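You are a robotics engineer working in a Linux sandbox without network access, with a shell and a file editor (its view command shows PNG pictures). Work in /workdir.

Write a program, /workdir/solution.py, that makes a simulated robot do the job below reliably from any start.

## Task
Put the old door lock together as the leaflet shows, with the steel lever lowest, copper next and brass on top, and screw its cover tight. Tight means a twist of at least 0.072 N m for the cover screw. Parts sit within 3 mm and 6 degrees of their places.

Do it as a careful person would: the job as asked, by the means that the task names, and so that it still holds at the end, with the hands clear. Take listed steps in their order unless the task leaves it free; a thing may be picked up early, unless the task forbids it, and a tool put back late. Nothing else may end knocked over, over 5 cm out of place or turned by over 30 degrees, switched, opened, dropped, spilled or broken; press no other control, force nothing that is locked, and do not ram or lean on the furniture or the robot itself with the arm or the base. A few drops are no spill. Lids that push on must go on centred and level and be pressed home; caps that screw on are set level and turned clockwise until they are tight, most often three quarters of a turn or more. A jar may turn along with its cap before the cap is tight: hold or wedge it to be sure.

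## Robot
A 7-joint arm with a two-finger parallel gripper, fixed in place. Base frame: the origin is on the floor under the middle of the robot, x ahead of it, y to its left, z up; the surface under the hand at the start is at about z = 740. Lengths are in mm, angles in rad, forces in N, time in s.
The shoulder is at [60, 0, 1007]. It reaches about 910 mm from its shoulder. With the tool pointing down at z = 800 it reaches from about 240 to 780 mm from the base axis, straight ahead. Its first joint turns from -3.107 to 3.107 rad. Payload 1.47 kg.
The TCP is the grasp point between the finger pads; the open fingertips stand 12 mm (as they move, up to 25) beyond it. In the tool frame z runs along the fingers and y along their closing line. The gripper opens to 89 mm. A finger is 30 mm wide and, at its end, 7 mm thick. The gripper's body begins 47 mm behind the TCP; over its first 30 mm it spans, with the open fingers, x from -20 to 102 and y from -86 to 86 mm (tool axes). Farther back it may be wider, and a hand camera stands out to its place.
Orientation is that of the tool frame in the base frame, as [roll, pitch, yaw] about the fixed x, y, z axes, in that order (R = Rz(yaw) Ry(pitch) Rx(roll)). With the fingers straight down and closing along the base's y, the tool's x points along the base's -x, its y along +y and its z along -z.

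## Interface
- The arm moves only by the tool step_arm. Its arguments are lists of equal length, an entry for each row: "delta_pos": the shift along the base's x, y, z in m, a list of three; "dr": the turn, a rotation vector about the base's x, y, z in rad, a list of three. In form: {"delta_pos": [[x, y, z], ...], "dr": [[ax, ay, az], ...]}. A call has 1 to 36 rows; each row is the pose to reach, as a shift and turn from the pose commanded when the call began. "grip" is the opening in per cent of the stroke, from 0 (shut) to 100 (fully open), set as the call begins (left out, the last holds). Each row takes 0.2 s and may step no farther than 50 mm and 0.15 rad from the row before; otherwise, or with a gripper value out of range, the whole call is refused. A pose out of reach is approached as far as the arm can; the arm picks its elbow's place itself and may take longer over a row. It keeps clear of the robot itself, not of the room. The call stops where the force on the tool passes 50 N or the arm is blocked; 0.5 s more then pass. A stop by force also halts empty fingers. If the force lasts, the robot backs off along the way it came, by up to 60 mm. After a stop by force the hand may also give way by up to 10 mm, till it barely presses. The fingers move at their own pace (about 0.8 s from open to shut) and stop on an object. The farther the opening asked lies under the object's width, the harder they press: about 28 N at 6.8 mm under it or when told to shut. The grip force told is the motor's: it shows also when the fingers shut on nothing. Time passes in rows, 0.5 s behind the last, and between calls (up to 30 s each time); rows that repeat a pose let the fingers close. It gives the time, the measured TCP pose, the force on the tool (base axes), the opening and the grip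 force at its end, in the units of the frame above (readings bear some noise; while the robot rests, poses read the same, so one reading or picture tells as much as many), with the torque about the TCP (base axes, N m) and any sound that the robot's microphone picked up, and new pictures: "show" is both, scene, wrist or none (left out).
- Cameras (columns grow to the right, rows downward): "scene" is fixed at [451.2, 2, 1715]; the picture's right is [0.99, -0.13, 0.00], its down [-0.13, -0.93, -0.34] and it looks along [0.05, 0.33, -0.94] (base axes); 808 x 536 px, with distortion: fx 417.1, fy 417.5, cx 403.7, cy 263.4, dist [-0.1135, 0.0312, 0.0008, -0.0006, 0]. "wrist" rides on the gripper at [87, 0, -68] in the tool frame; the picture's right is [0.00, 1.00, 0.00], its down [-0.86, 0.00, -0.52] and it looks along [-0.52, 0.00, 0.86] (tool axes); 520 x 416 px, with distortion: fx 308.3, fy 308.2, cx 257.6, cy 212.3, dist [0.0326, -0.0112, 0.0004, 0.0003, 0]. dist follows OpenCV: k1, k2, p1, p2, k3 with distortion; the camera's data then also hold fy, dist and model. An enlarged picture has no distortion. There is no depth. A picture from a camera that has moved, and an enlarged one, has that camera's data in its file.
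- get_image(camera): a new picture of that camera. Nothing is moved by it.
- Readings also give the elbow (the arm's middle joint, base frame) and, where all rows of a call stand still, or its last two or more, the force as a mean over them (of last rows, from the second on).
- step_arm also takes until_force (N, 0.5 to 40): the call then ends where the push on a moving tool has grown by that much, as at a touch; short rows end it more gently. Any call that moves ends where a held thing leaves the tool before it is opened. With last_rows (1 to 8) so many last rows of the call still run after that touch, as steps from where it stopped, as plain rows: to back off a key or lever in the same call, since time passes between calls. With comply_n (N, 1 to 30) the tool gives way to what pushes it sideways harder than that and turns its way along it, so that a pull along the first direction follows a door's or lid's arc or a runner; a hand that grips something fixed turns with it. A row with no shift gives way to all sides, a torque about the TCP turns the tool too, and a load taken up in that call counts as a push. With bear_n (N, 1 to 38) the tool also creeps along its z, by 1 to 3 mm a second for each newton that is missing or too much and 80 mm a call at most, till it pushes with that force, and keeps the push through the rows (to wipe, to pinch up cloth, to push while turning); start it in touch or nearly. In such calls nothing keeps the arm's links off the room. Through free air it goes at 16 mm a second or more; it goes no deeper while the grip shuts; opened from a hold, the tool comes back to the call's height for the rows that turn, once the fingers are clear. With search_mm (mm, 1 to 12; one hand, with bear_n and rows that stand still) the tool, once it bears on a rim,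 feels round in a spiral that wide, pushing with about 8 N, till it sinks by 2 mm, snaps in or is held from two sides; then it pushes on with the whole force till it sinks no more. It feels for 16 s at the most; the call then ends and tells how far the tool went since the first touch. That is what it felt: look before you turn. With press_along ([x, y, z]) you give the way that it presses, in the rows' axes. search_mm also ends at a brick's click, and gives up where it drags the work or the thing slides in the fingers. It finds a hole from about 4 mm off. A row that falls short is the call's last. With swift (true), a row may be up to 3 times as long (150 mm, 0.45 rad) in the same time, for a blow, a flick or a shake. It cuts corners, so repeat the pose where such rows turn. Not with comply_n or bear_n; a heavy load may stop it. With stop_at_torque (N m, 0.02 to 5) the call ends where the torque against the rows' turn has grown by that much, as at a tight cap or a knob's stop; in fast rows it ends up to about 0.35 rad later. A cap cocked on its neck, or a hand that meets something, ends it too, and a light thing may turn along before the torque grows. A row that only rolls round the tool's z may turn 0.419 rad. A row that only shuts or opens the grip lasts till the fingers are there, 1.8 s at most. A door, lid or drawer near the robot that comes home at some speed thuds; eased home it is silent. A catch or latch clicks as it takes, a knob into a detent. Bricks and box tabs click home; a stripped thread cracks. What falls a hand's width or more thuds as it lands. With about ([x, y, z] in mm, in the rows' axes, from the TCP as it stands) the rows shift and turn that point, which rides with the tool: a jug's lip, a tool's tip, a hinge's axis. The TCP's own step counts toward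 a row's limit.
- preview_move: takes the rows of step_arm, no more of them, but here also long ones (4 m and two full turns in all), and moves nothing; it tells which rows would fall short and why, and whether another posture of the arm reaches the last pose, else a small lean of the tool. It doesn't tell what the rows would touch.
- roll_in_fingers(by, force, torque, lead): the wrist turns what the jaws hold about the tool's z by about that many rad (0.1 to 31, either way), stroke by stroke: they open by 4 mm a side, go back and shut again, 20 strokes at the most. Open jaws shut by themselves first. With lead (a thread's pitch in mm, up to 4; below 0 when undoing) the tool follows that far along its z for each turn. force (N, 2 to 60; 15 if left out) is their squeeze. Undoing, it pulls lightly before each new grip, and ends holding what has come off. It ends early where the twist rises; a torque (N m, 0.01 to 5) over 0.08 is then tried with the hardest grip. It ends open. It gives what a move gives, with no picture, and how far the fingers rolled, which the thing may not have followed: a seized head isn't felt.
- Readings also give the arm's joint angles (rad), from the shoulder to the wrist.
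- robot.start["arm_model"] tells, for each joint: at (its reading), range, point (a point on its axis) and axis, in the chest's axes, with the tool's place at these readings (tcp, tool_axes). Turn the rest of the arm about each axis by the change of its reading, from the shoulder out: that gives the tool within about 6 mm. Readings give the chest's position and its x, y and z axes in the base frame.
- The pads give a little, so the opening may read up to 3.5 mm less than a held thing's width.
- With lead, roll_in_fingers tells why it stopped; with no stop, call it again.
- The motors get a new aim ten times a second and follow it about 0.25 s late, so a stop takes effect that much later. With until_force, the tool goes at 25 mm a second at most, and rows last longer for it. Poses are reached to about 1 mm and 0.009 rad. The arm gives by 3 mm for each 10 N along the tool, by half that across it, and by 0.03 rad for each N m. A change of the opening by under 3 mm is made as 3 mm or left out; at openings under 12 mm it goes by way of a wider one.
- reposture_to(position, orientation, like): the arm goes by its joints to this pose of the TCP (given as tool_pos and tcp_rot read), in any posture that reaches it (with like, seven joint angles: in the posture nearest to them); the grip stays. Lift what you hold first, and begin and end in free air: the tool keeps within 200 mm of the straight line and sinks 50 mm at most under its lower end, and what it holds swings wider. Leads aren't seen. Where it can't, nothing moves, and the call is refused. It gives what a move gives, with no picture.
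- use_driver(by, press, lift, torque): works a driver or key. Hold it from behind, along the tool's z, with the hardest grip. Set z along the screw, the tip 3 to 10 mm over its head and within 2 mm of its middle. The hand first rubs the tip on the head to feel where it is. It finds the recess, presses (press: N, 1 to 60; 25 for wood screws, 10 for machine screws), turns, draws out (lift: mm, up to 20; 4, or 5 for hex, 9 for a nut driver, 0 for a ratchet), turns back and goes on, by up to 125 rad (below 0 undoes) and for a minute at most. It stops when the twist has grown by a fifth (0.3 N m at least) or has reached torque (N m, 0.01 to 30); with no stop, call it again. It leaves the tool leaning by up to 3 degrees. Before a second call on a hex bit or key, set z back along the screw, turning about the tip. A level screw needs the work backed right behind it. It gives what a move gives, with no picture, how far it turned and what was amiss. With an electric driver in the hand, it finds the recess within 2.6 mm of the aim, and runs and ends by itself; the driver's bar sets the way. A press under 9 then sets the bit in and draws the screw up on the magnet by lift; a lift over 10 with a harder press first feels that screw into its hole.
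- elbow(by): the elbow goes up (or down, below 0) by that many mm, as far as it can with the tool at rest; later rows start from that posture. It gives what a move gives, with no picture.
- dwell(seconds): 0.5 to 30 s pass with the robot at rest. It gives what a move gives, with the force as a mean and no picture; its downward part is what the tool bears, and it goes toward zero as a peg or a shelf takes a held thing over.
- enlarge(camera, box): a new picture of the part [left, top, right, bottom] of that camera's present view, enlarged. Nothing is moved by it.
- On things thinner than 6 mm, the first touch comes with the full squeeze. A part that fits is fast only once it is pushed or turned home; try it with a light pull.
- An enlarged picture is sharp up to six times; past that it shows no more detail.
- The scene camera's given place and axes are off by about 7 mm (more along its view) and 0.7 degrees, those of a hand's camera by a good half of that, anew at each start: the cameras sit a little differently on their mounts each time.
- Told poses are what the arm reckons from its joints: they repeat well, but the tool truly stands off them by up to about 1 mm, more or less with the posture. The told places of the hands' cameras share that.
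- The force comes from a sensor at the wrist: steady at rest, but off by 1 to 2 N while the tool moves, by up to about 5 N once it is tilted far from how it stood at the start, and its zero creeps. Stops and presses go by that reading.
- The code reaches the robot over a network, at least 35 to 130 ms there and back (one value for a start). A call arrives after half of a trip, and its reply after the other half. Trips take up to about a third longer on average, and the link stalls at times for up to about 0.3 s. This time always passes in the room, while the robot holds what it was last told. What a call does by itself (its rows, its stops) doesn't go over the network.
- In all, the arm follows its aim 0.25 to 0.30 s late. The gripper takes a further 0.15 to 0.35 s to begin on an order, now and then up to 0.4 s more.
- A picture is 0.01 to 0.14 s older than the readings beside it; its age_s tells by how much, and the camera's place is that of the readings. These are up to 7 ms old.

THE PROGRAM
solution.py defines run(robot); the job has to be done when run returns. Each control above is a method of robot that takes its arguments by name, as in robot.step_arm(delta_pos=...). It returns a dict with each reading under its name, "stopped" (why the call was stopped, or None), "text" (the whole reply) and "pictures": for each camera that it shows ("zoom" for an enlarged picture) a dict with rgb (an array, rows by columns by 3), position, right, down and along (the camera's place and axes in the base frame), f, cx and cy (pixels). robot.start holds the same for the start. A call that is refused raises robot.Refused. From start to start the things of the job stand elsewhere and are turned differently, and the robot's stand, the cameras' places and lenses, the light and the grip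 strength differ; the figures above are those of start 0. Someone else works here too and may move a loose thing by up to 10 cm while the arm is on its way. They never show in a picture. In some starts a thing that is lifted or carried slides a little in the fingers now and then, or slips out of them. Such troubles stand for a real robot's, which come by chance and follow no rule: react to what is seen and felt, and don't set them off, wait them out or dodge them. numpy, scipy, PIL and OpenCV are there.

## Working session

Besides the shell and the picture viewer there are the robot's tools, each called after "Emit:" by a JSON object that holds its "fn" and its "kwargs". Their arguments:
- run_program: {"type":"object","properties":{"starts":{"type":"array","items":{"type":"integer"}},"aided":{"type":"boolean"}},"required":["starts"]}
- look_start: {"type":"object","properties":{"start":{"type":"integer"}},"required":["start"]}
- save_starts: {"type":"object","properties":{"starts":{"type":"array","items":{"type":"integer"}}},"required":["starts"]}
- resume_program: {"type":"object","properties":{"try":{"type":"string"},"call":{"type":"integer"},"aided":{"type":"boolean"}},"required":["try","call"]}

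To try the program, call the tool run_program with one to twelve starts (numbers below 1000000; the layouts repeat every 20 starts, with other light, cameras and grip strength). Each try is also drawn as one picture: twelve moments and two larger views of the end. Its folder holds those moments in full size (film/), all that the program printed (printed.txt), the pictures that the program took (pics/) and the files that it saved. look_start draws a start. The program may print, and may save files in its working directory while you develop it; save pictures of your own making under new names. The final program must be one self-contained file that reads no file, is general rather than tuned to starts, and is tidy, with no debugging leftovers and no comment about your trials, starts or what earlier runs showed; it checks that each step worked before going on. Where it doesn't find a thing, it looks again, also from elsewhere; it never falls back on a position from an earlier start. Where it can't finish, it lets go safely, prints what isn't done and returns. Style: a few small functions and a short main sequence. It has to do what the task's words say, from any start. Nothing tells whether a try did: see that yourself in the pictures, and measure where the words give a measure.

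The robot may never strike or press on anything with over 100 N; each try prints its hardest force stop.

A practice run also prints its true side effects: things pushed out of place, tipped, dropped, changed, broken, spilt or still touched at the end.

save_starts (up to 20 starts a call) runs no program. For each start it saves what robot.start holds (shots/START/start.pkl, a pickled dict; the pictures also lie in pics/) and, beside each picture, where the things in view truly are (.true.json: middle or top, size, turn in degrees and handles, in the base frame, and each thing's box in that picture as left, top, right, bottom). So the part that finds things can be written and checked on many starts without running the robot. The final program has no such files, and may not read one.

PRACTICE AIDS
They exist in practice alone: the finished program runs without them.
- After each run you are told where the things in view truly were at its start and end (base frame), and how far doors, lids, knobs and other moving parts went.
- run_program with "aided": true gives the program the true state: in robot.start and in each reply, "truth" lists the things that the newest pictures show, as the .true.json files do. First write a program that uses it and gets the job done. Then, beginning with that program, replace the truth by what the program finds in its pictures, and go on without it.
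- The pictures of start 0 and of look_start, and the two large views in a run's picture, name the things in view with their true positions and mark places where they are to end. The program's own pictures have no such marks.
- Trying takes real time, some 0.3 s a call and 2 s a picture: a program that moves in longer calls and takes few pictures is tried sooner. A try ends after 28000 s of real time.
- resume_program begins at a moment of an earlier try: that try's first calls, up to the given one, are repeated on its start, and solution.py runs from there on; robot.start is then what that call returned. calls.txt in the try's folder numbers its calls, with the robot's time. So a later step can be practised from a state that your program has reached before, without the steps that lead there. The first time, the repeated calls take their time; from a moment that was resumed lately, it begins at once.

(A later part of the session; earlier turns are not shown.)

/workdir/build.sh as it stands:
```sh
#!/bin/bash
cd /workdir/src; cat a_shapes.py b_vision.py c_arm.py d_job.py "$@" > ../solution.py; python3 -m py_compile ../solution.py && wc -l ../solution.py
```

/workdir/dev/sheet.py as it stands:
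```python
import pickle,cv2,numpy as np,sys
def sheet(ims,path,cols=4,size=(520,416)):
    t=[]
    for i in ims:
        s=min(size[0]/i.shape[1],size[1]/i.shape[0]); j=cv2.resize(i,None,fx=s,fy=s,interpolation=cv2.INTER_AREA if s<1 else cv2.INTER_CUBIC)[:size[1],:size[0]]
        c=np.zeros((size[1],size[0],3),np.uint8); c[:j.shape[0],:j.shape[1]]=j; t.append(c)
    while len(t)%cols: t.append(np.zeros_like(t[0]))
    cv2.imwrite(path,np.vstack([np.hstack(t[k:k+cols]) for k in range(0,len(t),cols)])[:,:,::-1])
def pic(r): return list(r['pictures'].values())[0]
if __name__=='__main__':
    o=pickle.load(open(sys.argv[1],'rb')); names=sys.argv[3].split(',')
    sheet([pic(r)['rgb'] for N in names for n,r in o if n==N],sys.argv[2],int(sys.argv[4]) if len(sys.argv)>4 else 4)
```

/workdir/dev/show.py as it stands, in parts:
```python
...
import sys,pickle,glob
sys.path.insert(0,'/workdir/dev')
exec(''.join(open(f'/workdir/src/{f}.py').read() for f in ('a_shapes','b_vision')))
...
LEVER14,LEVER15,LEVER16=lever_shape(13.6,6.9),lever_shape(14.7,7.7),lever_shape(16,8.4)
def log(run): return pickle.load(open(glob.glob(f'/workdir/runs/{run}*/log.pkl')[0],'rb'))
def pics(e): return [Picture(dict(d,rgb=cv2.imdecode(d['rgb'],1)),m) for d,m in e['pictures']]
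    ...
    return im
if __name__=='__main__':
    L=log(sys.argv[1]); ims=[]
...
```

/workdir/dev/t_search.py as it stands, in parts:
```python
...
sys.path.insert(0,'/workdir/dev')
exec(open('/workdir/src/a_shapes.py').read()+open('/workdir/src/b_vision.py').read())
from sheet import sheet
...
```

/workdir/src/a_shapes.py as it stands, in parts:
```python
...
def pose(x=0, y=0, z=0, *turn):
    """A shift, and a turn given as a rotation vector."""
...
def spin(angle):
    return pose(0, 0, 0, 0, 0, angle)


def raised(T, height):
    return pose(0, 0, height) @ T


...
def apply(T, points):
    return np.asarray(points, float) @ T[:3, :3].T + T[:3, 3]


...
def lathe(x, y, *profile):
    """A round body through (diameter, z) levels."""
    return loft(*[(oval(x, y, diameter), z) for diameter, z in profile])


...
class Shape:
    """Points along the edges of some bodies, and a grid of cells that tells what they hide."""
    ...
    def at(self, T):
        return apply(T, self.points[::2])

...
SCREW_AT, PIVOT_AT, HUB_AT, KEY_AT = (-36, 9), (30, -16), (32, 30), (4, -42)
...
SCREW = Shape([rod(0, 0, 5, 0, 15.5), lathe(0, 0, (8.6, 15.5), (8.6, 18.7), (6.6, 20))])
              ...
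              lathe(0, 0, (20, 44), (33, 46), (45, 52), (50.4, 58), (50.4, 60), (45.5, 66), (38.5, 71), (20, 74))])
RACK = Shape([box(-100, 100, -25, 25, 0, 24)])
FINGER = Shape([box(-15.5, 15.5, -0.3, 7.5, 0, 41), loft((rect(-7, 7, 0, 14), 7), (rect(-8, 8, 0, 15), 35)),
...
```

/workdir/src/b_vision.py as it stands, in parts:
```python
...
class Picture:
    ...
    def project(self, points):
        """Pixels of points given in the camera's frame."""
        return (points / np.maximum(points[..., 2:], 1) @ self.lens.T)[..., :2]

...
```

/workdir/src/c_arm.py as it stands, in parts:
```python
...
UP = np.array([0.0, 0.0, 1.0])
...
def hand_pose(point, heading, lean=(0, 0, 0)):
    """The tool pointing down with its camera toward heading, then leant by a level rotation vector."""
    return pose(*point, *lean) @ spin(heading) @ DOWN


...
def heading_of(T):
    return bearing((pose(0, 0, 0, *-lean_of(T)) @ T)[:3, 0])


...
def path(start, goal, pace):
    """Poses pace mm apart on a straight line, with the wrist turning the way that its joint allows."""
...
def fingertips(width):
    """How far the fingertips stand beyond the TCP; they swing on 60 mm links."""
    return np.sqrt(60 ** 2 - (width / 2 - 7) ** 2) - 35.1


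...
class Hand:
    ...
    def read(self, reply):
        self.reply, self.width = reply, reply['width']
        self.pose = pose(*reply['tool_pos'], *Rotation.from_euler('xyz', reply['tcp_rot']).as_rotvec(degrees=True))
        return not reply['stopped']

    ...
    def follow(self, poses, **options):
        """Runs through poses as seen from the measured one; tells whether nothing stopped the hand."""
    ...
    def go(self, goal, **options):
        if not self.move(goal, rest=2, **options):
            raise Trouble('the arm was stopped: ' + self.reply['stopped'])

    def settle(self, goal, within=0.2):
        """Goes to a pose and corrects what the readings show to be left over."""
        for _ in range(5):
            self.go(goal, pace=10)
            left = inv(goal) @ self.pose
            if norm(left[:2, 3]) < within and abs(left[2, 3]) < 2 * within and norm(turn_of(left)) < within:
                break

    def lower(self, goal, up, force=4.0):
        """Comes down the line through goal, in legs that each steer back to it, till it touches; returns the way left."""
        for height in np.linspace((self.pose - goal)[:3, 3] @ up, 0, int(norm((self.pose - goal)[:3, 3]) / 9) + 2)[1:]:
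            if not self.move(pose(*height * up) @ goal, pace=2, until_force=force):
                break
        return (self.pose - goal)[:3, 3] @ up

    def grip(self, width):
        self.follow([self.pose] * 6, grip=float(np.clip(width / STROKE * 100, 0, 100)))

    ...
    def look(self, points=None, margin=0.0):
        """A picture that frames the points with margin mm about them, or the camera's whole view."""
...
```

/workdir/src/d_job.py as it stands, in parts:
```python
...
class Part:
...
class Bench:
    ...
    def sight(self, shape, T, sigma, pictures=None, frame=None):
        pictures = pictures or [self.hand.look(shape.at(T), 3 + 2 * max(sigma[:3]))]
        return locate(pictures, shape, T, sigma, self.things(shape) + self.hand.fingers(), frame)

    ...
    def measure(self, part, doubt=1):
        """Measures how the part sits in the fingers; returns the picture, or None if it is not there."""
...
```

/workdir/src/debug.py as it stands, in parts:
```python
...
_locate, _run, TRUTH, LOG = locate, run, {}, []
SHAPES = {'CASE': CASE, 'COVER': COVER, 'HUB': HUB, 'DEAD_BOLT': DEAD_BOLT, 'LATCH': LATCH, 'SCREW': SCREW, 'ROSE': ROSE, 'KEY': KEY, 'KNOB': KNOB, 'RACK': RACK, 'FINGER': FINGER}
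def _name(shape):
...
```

View /workdir/pics/a.png

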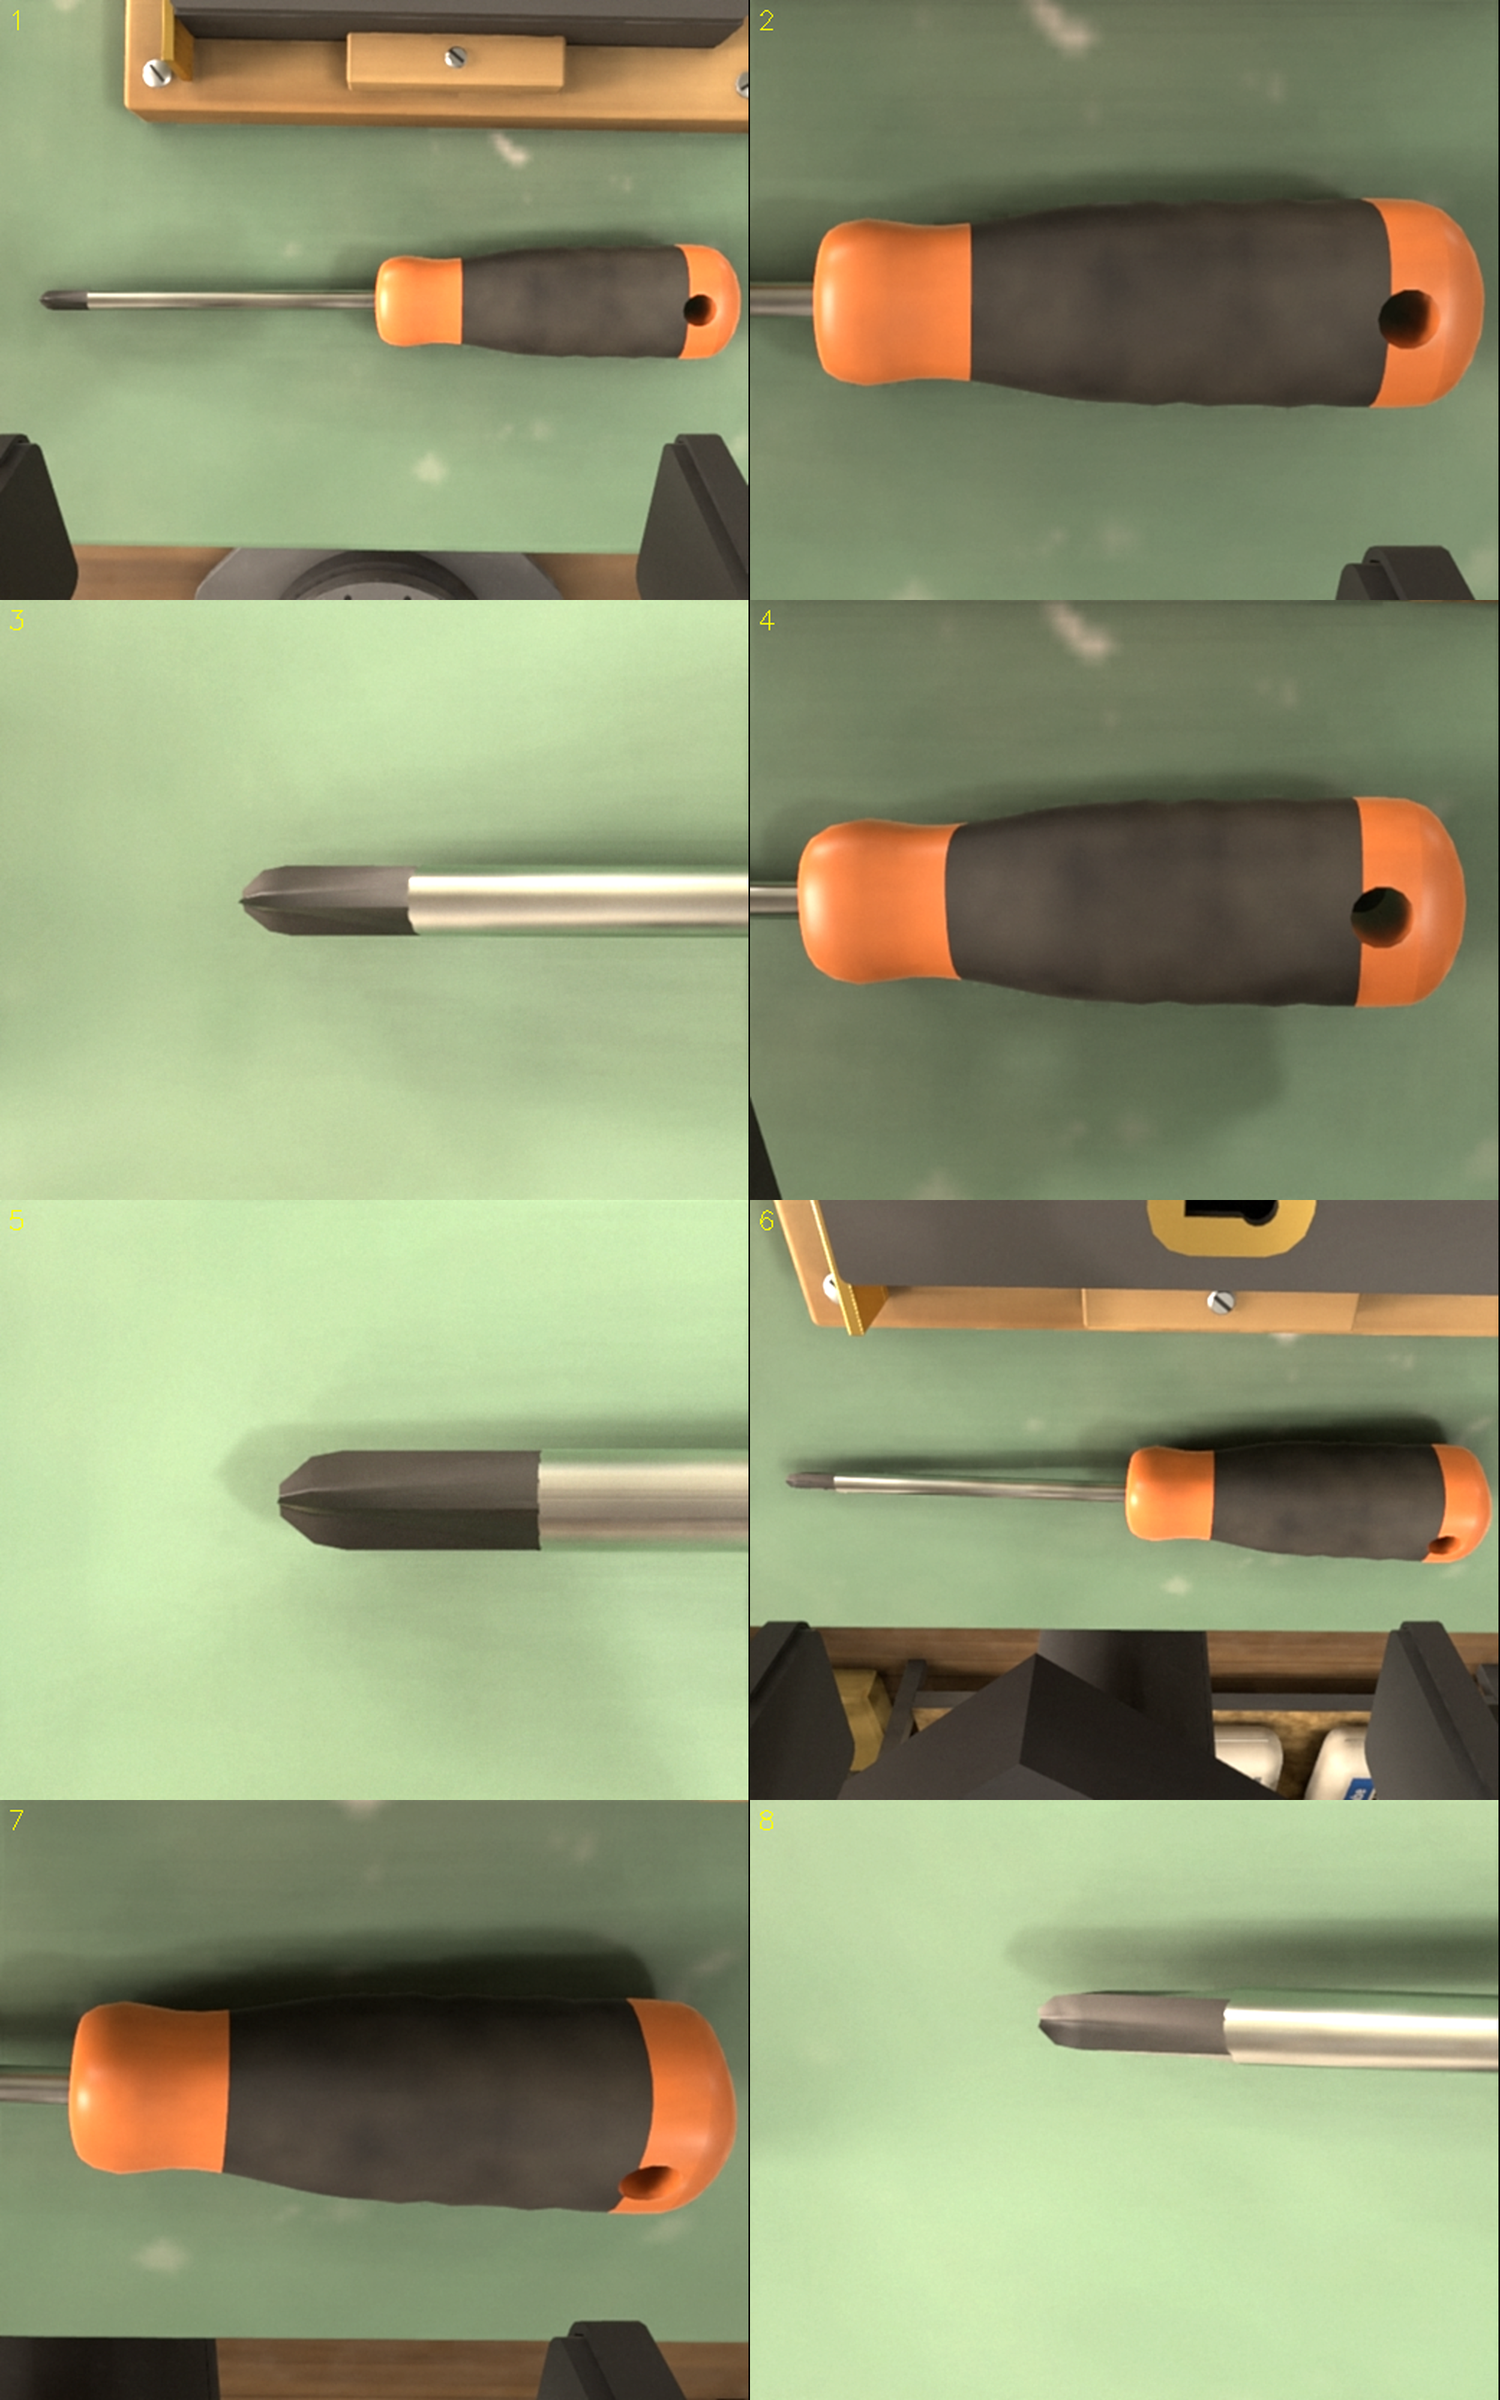

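```bash
cd /workdir; cat runs/012_start0/pics/455_zoom.json | head -c 600; cat > dev/rect.py <<'EOF'
import sys,json
sys.argv=sys.argv[:1]; sys.path.insert(0,'/workdir/dev')
from show import *
mount=pose(7.48,4.05,-4.69,0.2,0.17,-0.03)
def load(run,n,kind='zoom'):
    b=glob.glob(f'/workdir/runs/{run}*')[0]+f'/pics/{n}_{kind}'
    d=json.load(open(b+'.json')); d['rgb']=np.ascontiguousarray(cv2.imread(b+'.png')[:,:,::-1]); return Picture(d,mount)
def rectify(p,T,x0,x1,y0,y1,s):
    x,y=np.meshgrid(np.arange(x0,x1,1/s),np.arange(y1,y0,-1/s))
    u=np.float32(p.project(apply(inv(p.camera)@T,np.stack([x,y,0*x],-1))))
    im=cv2.remap(p.rgb,u,None,cv2.INTER_CUBIC)
    for X in range(int(np.ceil(x0/10))*10,x1,10):
        cv2.line(im,(int((X-x0)*s),0),(int((X-x0)*s),im.shape[0]),(0,0,255),1); cv2.putText(im,str(X),(int((X-x0)*s)+2,14),0,.5,(255,255,0),1)
    for Y in range(int(np.ceil(y0/5))*5,y1,5):
        cv2.line(im,(0,int((y1-Y)*s)),(im.shape[1],int((y1-Y)*s)),(0,0,255),1); cv2.putText(im,str(Y),(2,int((y1-Y)*s)-2),0,.5,(255,255,0),1)
    return im
if __name__=='__main__':
    D=pose(319,300,755.3,0,0,136)
    ims=[rectify(load('012',455),D,-110,110,-20,20,8),rectify(load('012',459),D,-107,3+5,-20,20,15.3),rectify(load('012',461),D,80,110,-5,5,40)]
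    W=max(i.shape[1] for i in ims)
    cv2.imwrite('/workdir/pics/a.png',np.vstack([np.pad(i,((0,0),(0,W-i.shape[1]),(0,0))) for i in ims])[:,:,::-1])
EOF
python3 dev/rect.py
```

```text
{"position": [319.6, 300.6, 974.8], "right": [0.7191, -0.6949, 0.001], "down": [-0.6949, -0.7191, 0.0046], "along": [-0.0024, -0.004, -1.0], "f": 534.6, "cx": 281.4, "cy": 216.8, "age_s": 0.037}
```

View /workdir/pics/a.png

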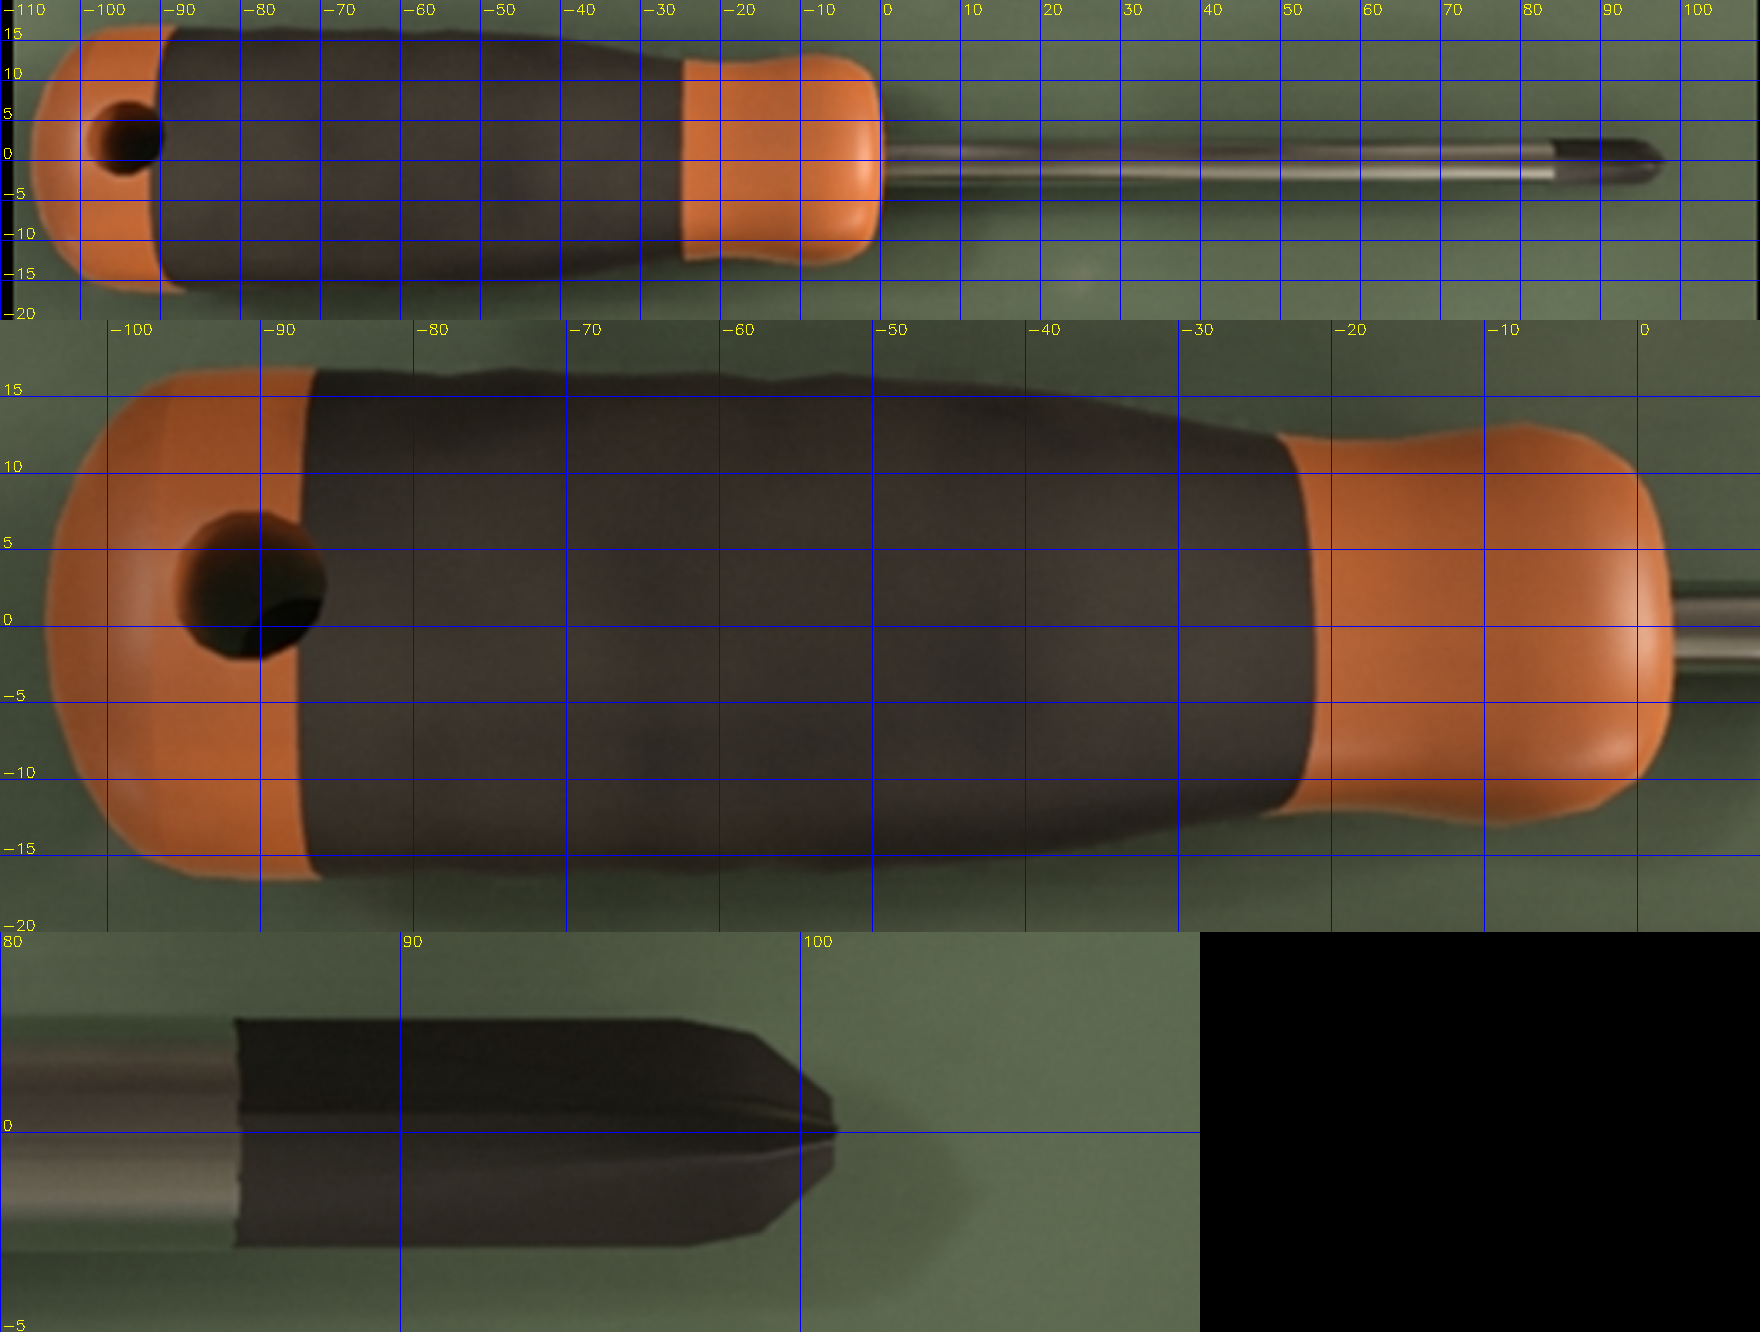

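```bash
cd /workdir; python3 - <<'EOF'
s=open('src/a_shapes.py').read()
s=s.replace("""RACK = Shape(""","""DRIVER = Shape([lathe(0, 0, (1.8, 0), (5.2, 2), (6, 3.8), (6, 100))[..., [2, 0, 1]],
                lathe(0, 0, (12, 100), (20, 101.7), (24.3, 104.5), (26.3, 109.5), (24.4, 119), (25, 126), (30.3, 141),
                      (32.2, 153), (33, 195), (27, 200), (14, 203.5))[..., [2, 0, 1]]])
RACK = Shape(""")
open('src/a_shapes.py','w').write(s)
s=open('src/debug.py').read()
s=s.replace("'RACK': RACK,","'RACK': RACK, 'DRIVER': DRIVER,")
open('src/debug.py','w').write(s)
EOF
cat > src/exp1.py <<'EOF'

def show(hand, tag):
    r = hand.reply
    print(tag, r['time'], r['tool_pos'], round(heading_of(hand.pose),1), 'F', r['force'], 'M', r['moment'], 'w', r['width'], r['grasp_force'], (r['stopped'] or '')[:60], [l for l in r['text'].split('\n') if 'sound' in l or 'hear' in l or 'crack' in l], r['joint angles'])
def run(robot):
    robot.start = dict(robot.get_image(camera='wrist'), **{k: v for k, v in robot.start.items() if k != 'pictures'})
    b = Bench(robot); hand = b.hand
    hand.mount = pose(7.48, 4.05, -4.69, 0.2, 0.17, -0.03)
    b.table = 740.1; b.case = pose(427.38, 378.52, 761.11, 0, 0, -45)
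    b.parts[6].pose = cover = b.case @ pose(0, 0, 16.3)
    def truth():
        r = robot.enlarge(camera='wrist', box=[200, 10, 320, 106])
        print('    truth', [(t['name'], t['yaw'], t['centre'], t['tilt']) for t in r.get('truth', []) if 'screw' in t['name']])
    hand.grip(42)
    hand.go(raised(hand.pose, 100))
    rest = pose(0, 0, 7.5, 0, -2.7, 0)
    D = pose(319, 300, b.table, 0, 0, -44) @ pose(-101.5) @ rest
    d = Part('driver', DRIVER, None, 0, [], pose=D)
    b.parts.append(d)
    t = 57
    G = pose(148, 0, 0) @ pose(0, 0, 0, 0, t + 2.7, 0) @ hand_pose((0, 0, 0), 180) @ pose(0, 0, -fingertips(33))
    print('z', (D @ G)[:3, 2], 'x', (D @ G)[:3, 0], 'tips', apply(D @ G, (-15, 0, fingertips(33))) - b.table * UP)
    hand.go(raised(D @ G, 120)); show(hand, 'over')
    hand.go(raised(D @ G, 45))
    d.pose, fit = b.sight(DRIVER, D, [3, 3, 0.5, 0, 0.3, 3])
    hand.go(raised(d.pose @ G, 25))
    d.pose, fit = b.sight(DRIVER, d.pose, [1, 1, 0.5, 0, 0.3, 1]); home = d.pose
    left = hand.lower(d.pose @ G, UP); show(hand, f'lowered {left}')
    b.held = inv(hand.pose) @ d.pose
    hand.grip(0); show(hand, 'shut')
    hand.go(raised(hand.pose, 40), pace=8); show(hand, 'lifted')
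    b.measure(d, 2)
    hand.go(raised(hand.pose, 200))
    top = cover @ pose(*SCREW_AT, 3.2 + 4.5)
    upright = lambda top, h: top @ spin(h - 180) @ pose(0, 0, 0, 0, -90, 0)
    hand.go(raised(upright(top, 225), 60) @ inv(b.held), pace=20); show(hand, 'upright')
    b.measure(d, 2)
    hand.go(raised(upright(top, 225), 8) @ inv(b.held), pace=10)
    for k in range(2):
        close = hand.look([top[:3, 3]], 25)
        frame = hand.pose @ pose(-8, 0, 10)
        T, fit = b.sight(DRIVER, hand.pose @ b.held, [0.5, 0.3, 0.5, 0.3, 0.5, 0.3], [hand.look(DRIVER.at(hand.pose @ b.held)), close], frame)
        b.held = inv(hand.pose) @ T; d.pose = T
        S, fit = b.sight(SCREW, top @ pose(0, 0, -20), [1, 1, 0.3, 0, 0, 0], [close])
        top = S @ pose(0, 0, 20)
        hand.settle(raised(upright(top, 225), 5) @ inv(b.held))
    truth()
    left = hand.lower(raised(upright(top, 225), -6) @ inv(b.held), UP) - 6; show(hand, f'touch {left}')
    truth()
    hand.follow([hand.pose] * 8, bear_n=8, press_along=[0, 0, -1]); show(hand, 'bear'); 
    for k in range(40):
        tip = (hand.pose @ b.held)[:3, 3]
        hand.read(robot.step_arm(delta_pos=[[0,0,0]] * 3, dr=[[0,0,-np.radians(a)] for a in (2, 4, 4)], about=(tip - hand.pose[:3, 3]).tolist(), bear_n=8, press_along=[0, 0, -1]))
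        tip = (hand.pose @ b.held)[:3, 3]
        twist = hand.reply['moment'][2] + np.cross(hand.pose[:3, 3] - tip, hand.reply['force'])[2] / 1000
        show(hand, f'{k} tip {tip - top[:3, 3]} twist {hand.reply["moment"][2]:.2f}')
        truth()
        if hand.reply['moment'][2] > 0.7 or k > 30: break
    hand.go(raised(hand.pose, 30), pace=8); show(hand, 'off')
    b.measure(d, 2)
_run = run
def run(robot):
    try: _run(robot)
    finally: pickle.dump(LOG, open('log.pkl', 'wb'))
EOF
./build.sh debug.py exp1.py
```

```text
897 ../solution.py
```

Emit:
{"fn": "resume_program", "kwargs": {"try": "009_start0", "call": 397, "aided": true}}

```text
start 0: the program ran to its end; ended at 824 s after 103 calls; force stops 0; side effects: lock driver is still touched; picture: runs/013_start0/film.png
truly, at the start (base frame, mm): latch bolt middle [450.0, 659.0, 747.0], turned -43.0 degrees; dead bolt middle [300.0, 596.0, 748.0], turned -42.0 degrees; spindle hub middle [585.0, 406.0, 750.0], turned -23.0 degrees; steel lever middle [219.0, 481.0, 755.0], turned -45.0 degrees; copper lever middle [258.0, 520.0, 755.0], turned -45.0 degrees; brass lever middle [179.0, 441.0, 755.0], turned -45.0 degrees; lock cover middle [526.0, 131.0, 748.0], turned -48.0 degrees; knob rose middle [656.0, 323.0, 744.0], turned -17.0 degrees; door knob middle [668.0, 194.0, 781.0], turned -45.0 degrees; door key middle [612.0, 251.0, 777.0], turned -45.0 degrees; cover screw middle [566.0, 297.0, 766.0], turned -45.0 degrees; cross screwdriver middle [319.0, 300.0, 755.0], turned 136.0 degrees
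truly, at the end (base frame, mm): dead bolt middle [402.0, 382.0, 769.0], turned -45.0 degrees; spindle hub middle [472.0, 377.0, 771.0], turned 135.0 degrees; lock cover middle [428.0, 379.0, 785.0], turned -45.0 degrees; knob rose middle [656.0, 323.0, 744.0], turned -17.0 degrees; door knob middle [668.0, 194.0, 781.0], turned -45.0 degrees; door key middle [612.0, 251.0, 777.0], turned -45.0 degrees; cover screw middle [409.0, 410.0, 774.0], turned -112.0 degrees; cross screwdriver middle [410.0, 415.0, 910.0], turned 58.0 degrees; leaflet middle [715.0, 508.0, 873.0], turned -38.0 degrees
0.96, -0.586, 1.962, -0.253]
    truth [('cover screw', -84.0, [409.0, 410.0, 774.0], 0), ('cross screwdriver', 84.0, [409.0, 414.0, 884.0], 87)]
25 tip [ 3.03  0.61 -1.92] twist 0.23 814.5 [411.8, 424.0, 951.7] 76.6 F [0.7, -0.8, 7.1] M [-0.14, 0.08, 0.23] w 33.1 27.1  [] [0.682, 0.866, 0.611, 0.906, -0.562, 1.99, -0.202]
    truth [('cover screw', -88.0, [409.0, 410.0, 774.0], 0), ('cross screwdriver', 81.0, [409.0, 414.0, 884.0], 87)]
26 tip [ 3.15  1.02 -1.86] twist 0.33 815.8 [413.7, 423.7, 951.8] 72.6 F [0.1, -0.7, 5.1] M [-0.14, 0.03, 0.33] w 33.1 28.2  [] [0.684, 0.888, 0.6, 0.857, -0.536, 2.012, -0.159]
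    truth [('cover screw', -92.0, [409.0, 410.0, 774.0], 0), ('cross screwdriver', 82.0, [410.0, 414.0, 884.0], 87)]
27 tip [ 3.    0.72 -1.69] twist 0.35 817.1 [414.1, 424.2, 951.9] 68.8 F [0.6, -1.0, 7.1] M [-0.24, 0.07, 0.35] w 33.1 27.3  [] [0.698, 0.918, 0.585, 0.794, -0.517, 2.044, -0.112]
    truth [('cover screw', -95.0, [409.0, 410.0, 774.0], 0), ('cross screwdriver', 75.0, [410.0, 415.0, 884.0], 87)]
28 tip [ 3.12  0.62 -1.72] twist 0.37 818.4 [414.3, 423.7, 951.9] 64.5 F [1.1, -1.7, 7.6] M [-0.19, -0.05, 0.37] w 33.1 27.9  [] [0.693, 0.927, 0.576, 0.775, -0.487, 2.051, -0.049]
    truth [('cover screw', -100.0, [409.0, 410.0, 774.0], 0), ('cross screwdriver', 65.0, [410.0, 414.0, 884.0], 87)]
29 tip [ 3.3   0.16 -1.75] twist 0.42 819.6 [416.3, 423.6, 951.8] 60.8 F [1.4, -1.5, 7.9] M [-0.26, 0.08, 0.42] w 33.1 27.2  [] [0.703, 0.96, 0.564, 0.707, -0.464, 2.082, -0.005]
    truth [('cover screw', -103.0, [409.0, 410.0, 774.0], 0), ('cross screwdriver', 66.0, [411.0, 415.0, 884.0], 87)]
30 tip [ 3.5   0.15 -1.82] twist 0.47 820.9 [416.3, 422.7, 951.8] 56.9 F [0.7, -0.6, 7.8] M [-0.27, 0.09, 0.47] w 33.1 27.3  [] [0.688, 0.956, 0.562, 0.714, -0.433, 2.075, 0.056]
    truth [('cover screw', -107.0, [409.0, 410.0, 774.0], 0), ('cross screwdriver', 61.0, [411.0, 414.0, 884.0], 87)]
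31 tip [ 3.59  0.11 -1.92] twist 0.54 822.2 [417.5, 422.1, 951.7] 52.6 F [1.0, -1.4, 8.1] M [-0.27, -0.01, 0.54] w 33.1 27.2  [] [0.679, 0.965, 0.557, 0.695, -0.401, 2.08, 0.117]
    truth [('cover screw', -111.0, [409.0, 410.0, 774.0], 0), ('cross screwdriver', 55.0, [411.0, 414.0, 884.0], 87)]
off 824.3 [416.7, 422.8, 978.3] 51.8 F [0.5, 0.0, -0.9] M [0.02, 0.05, -0.01] w 33.1 28.0  [] [0.787, 1.051, 0.424, 0.41, -0.344, 2.227, 0.059]
      [8] DRIVER fit 0.71 moved [-1.1   1.17  0.6 ] [-0.05 -0.9   0.04] 0.3s
held 0.71 [-0.09 -1.59 -0.65] [ 0.07 -0.9   0.02] 33.1
```

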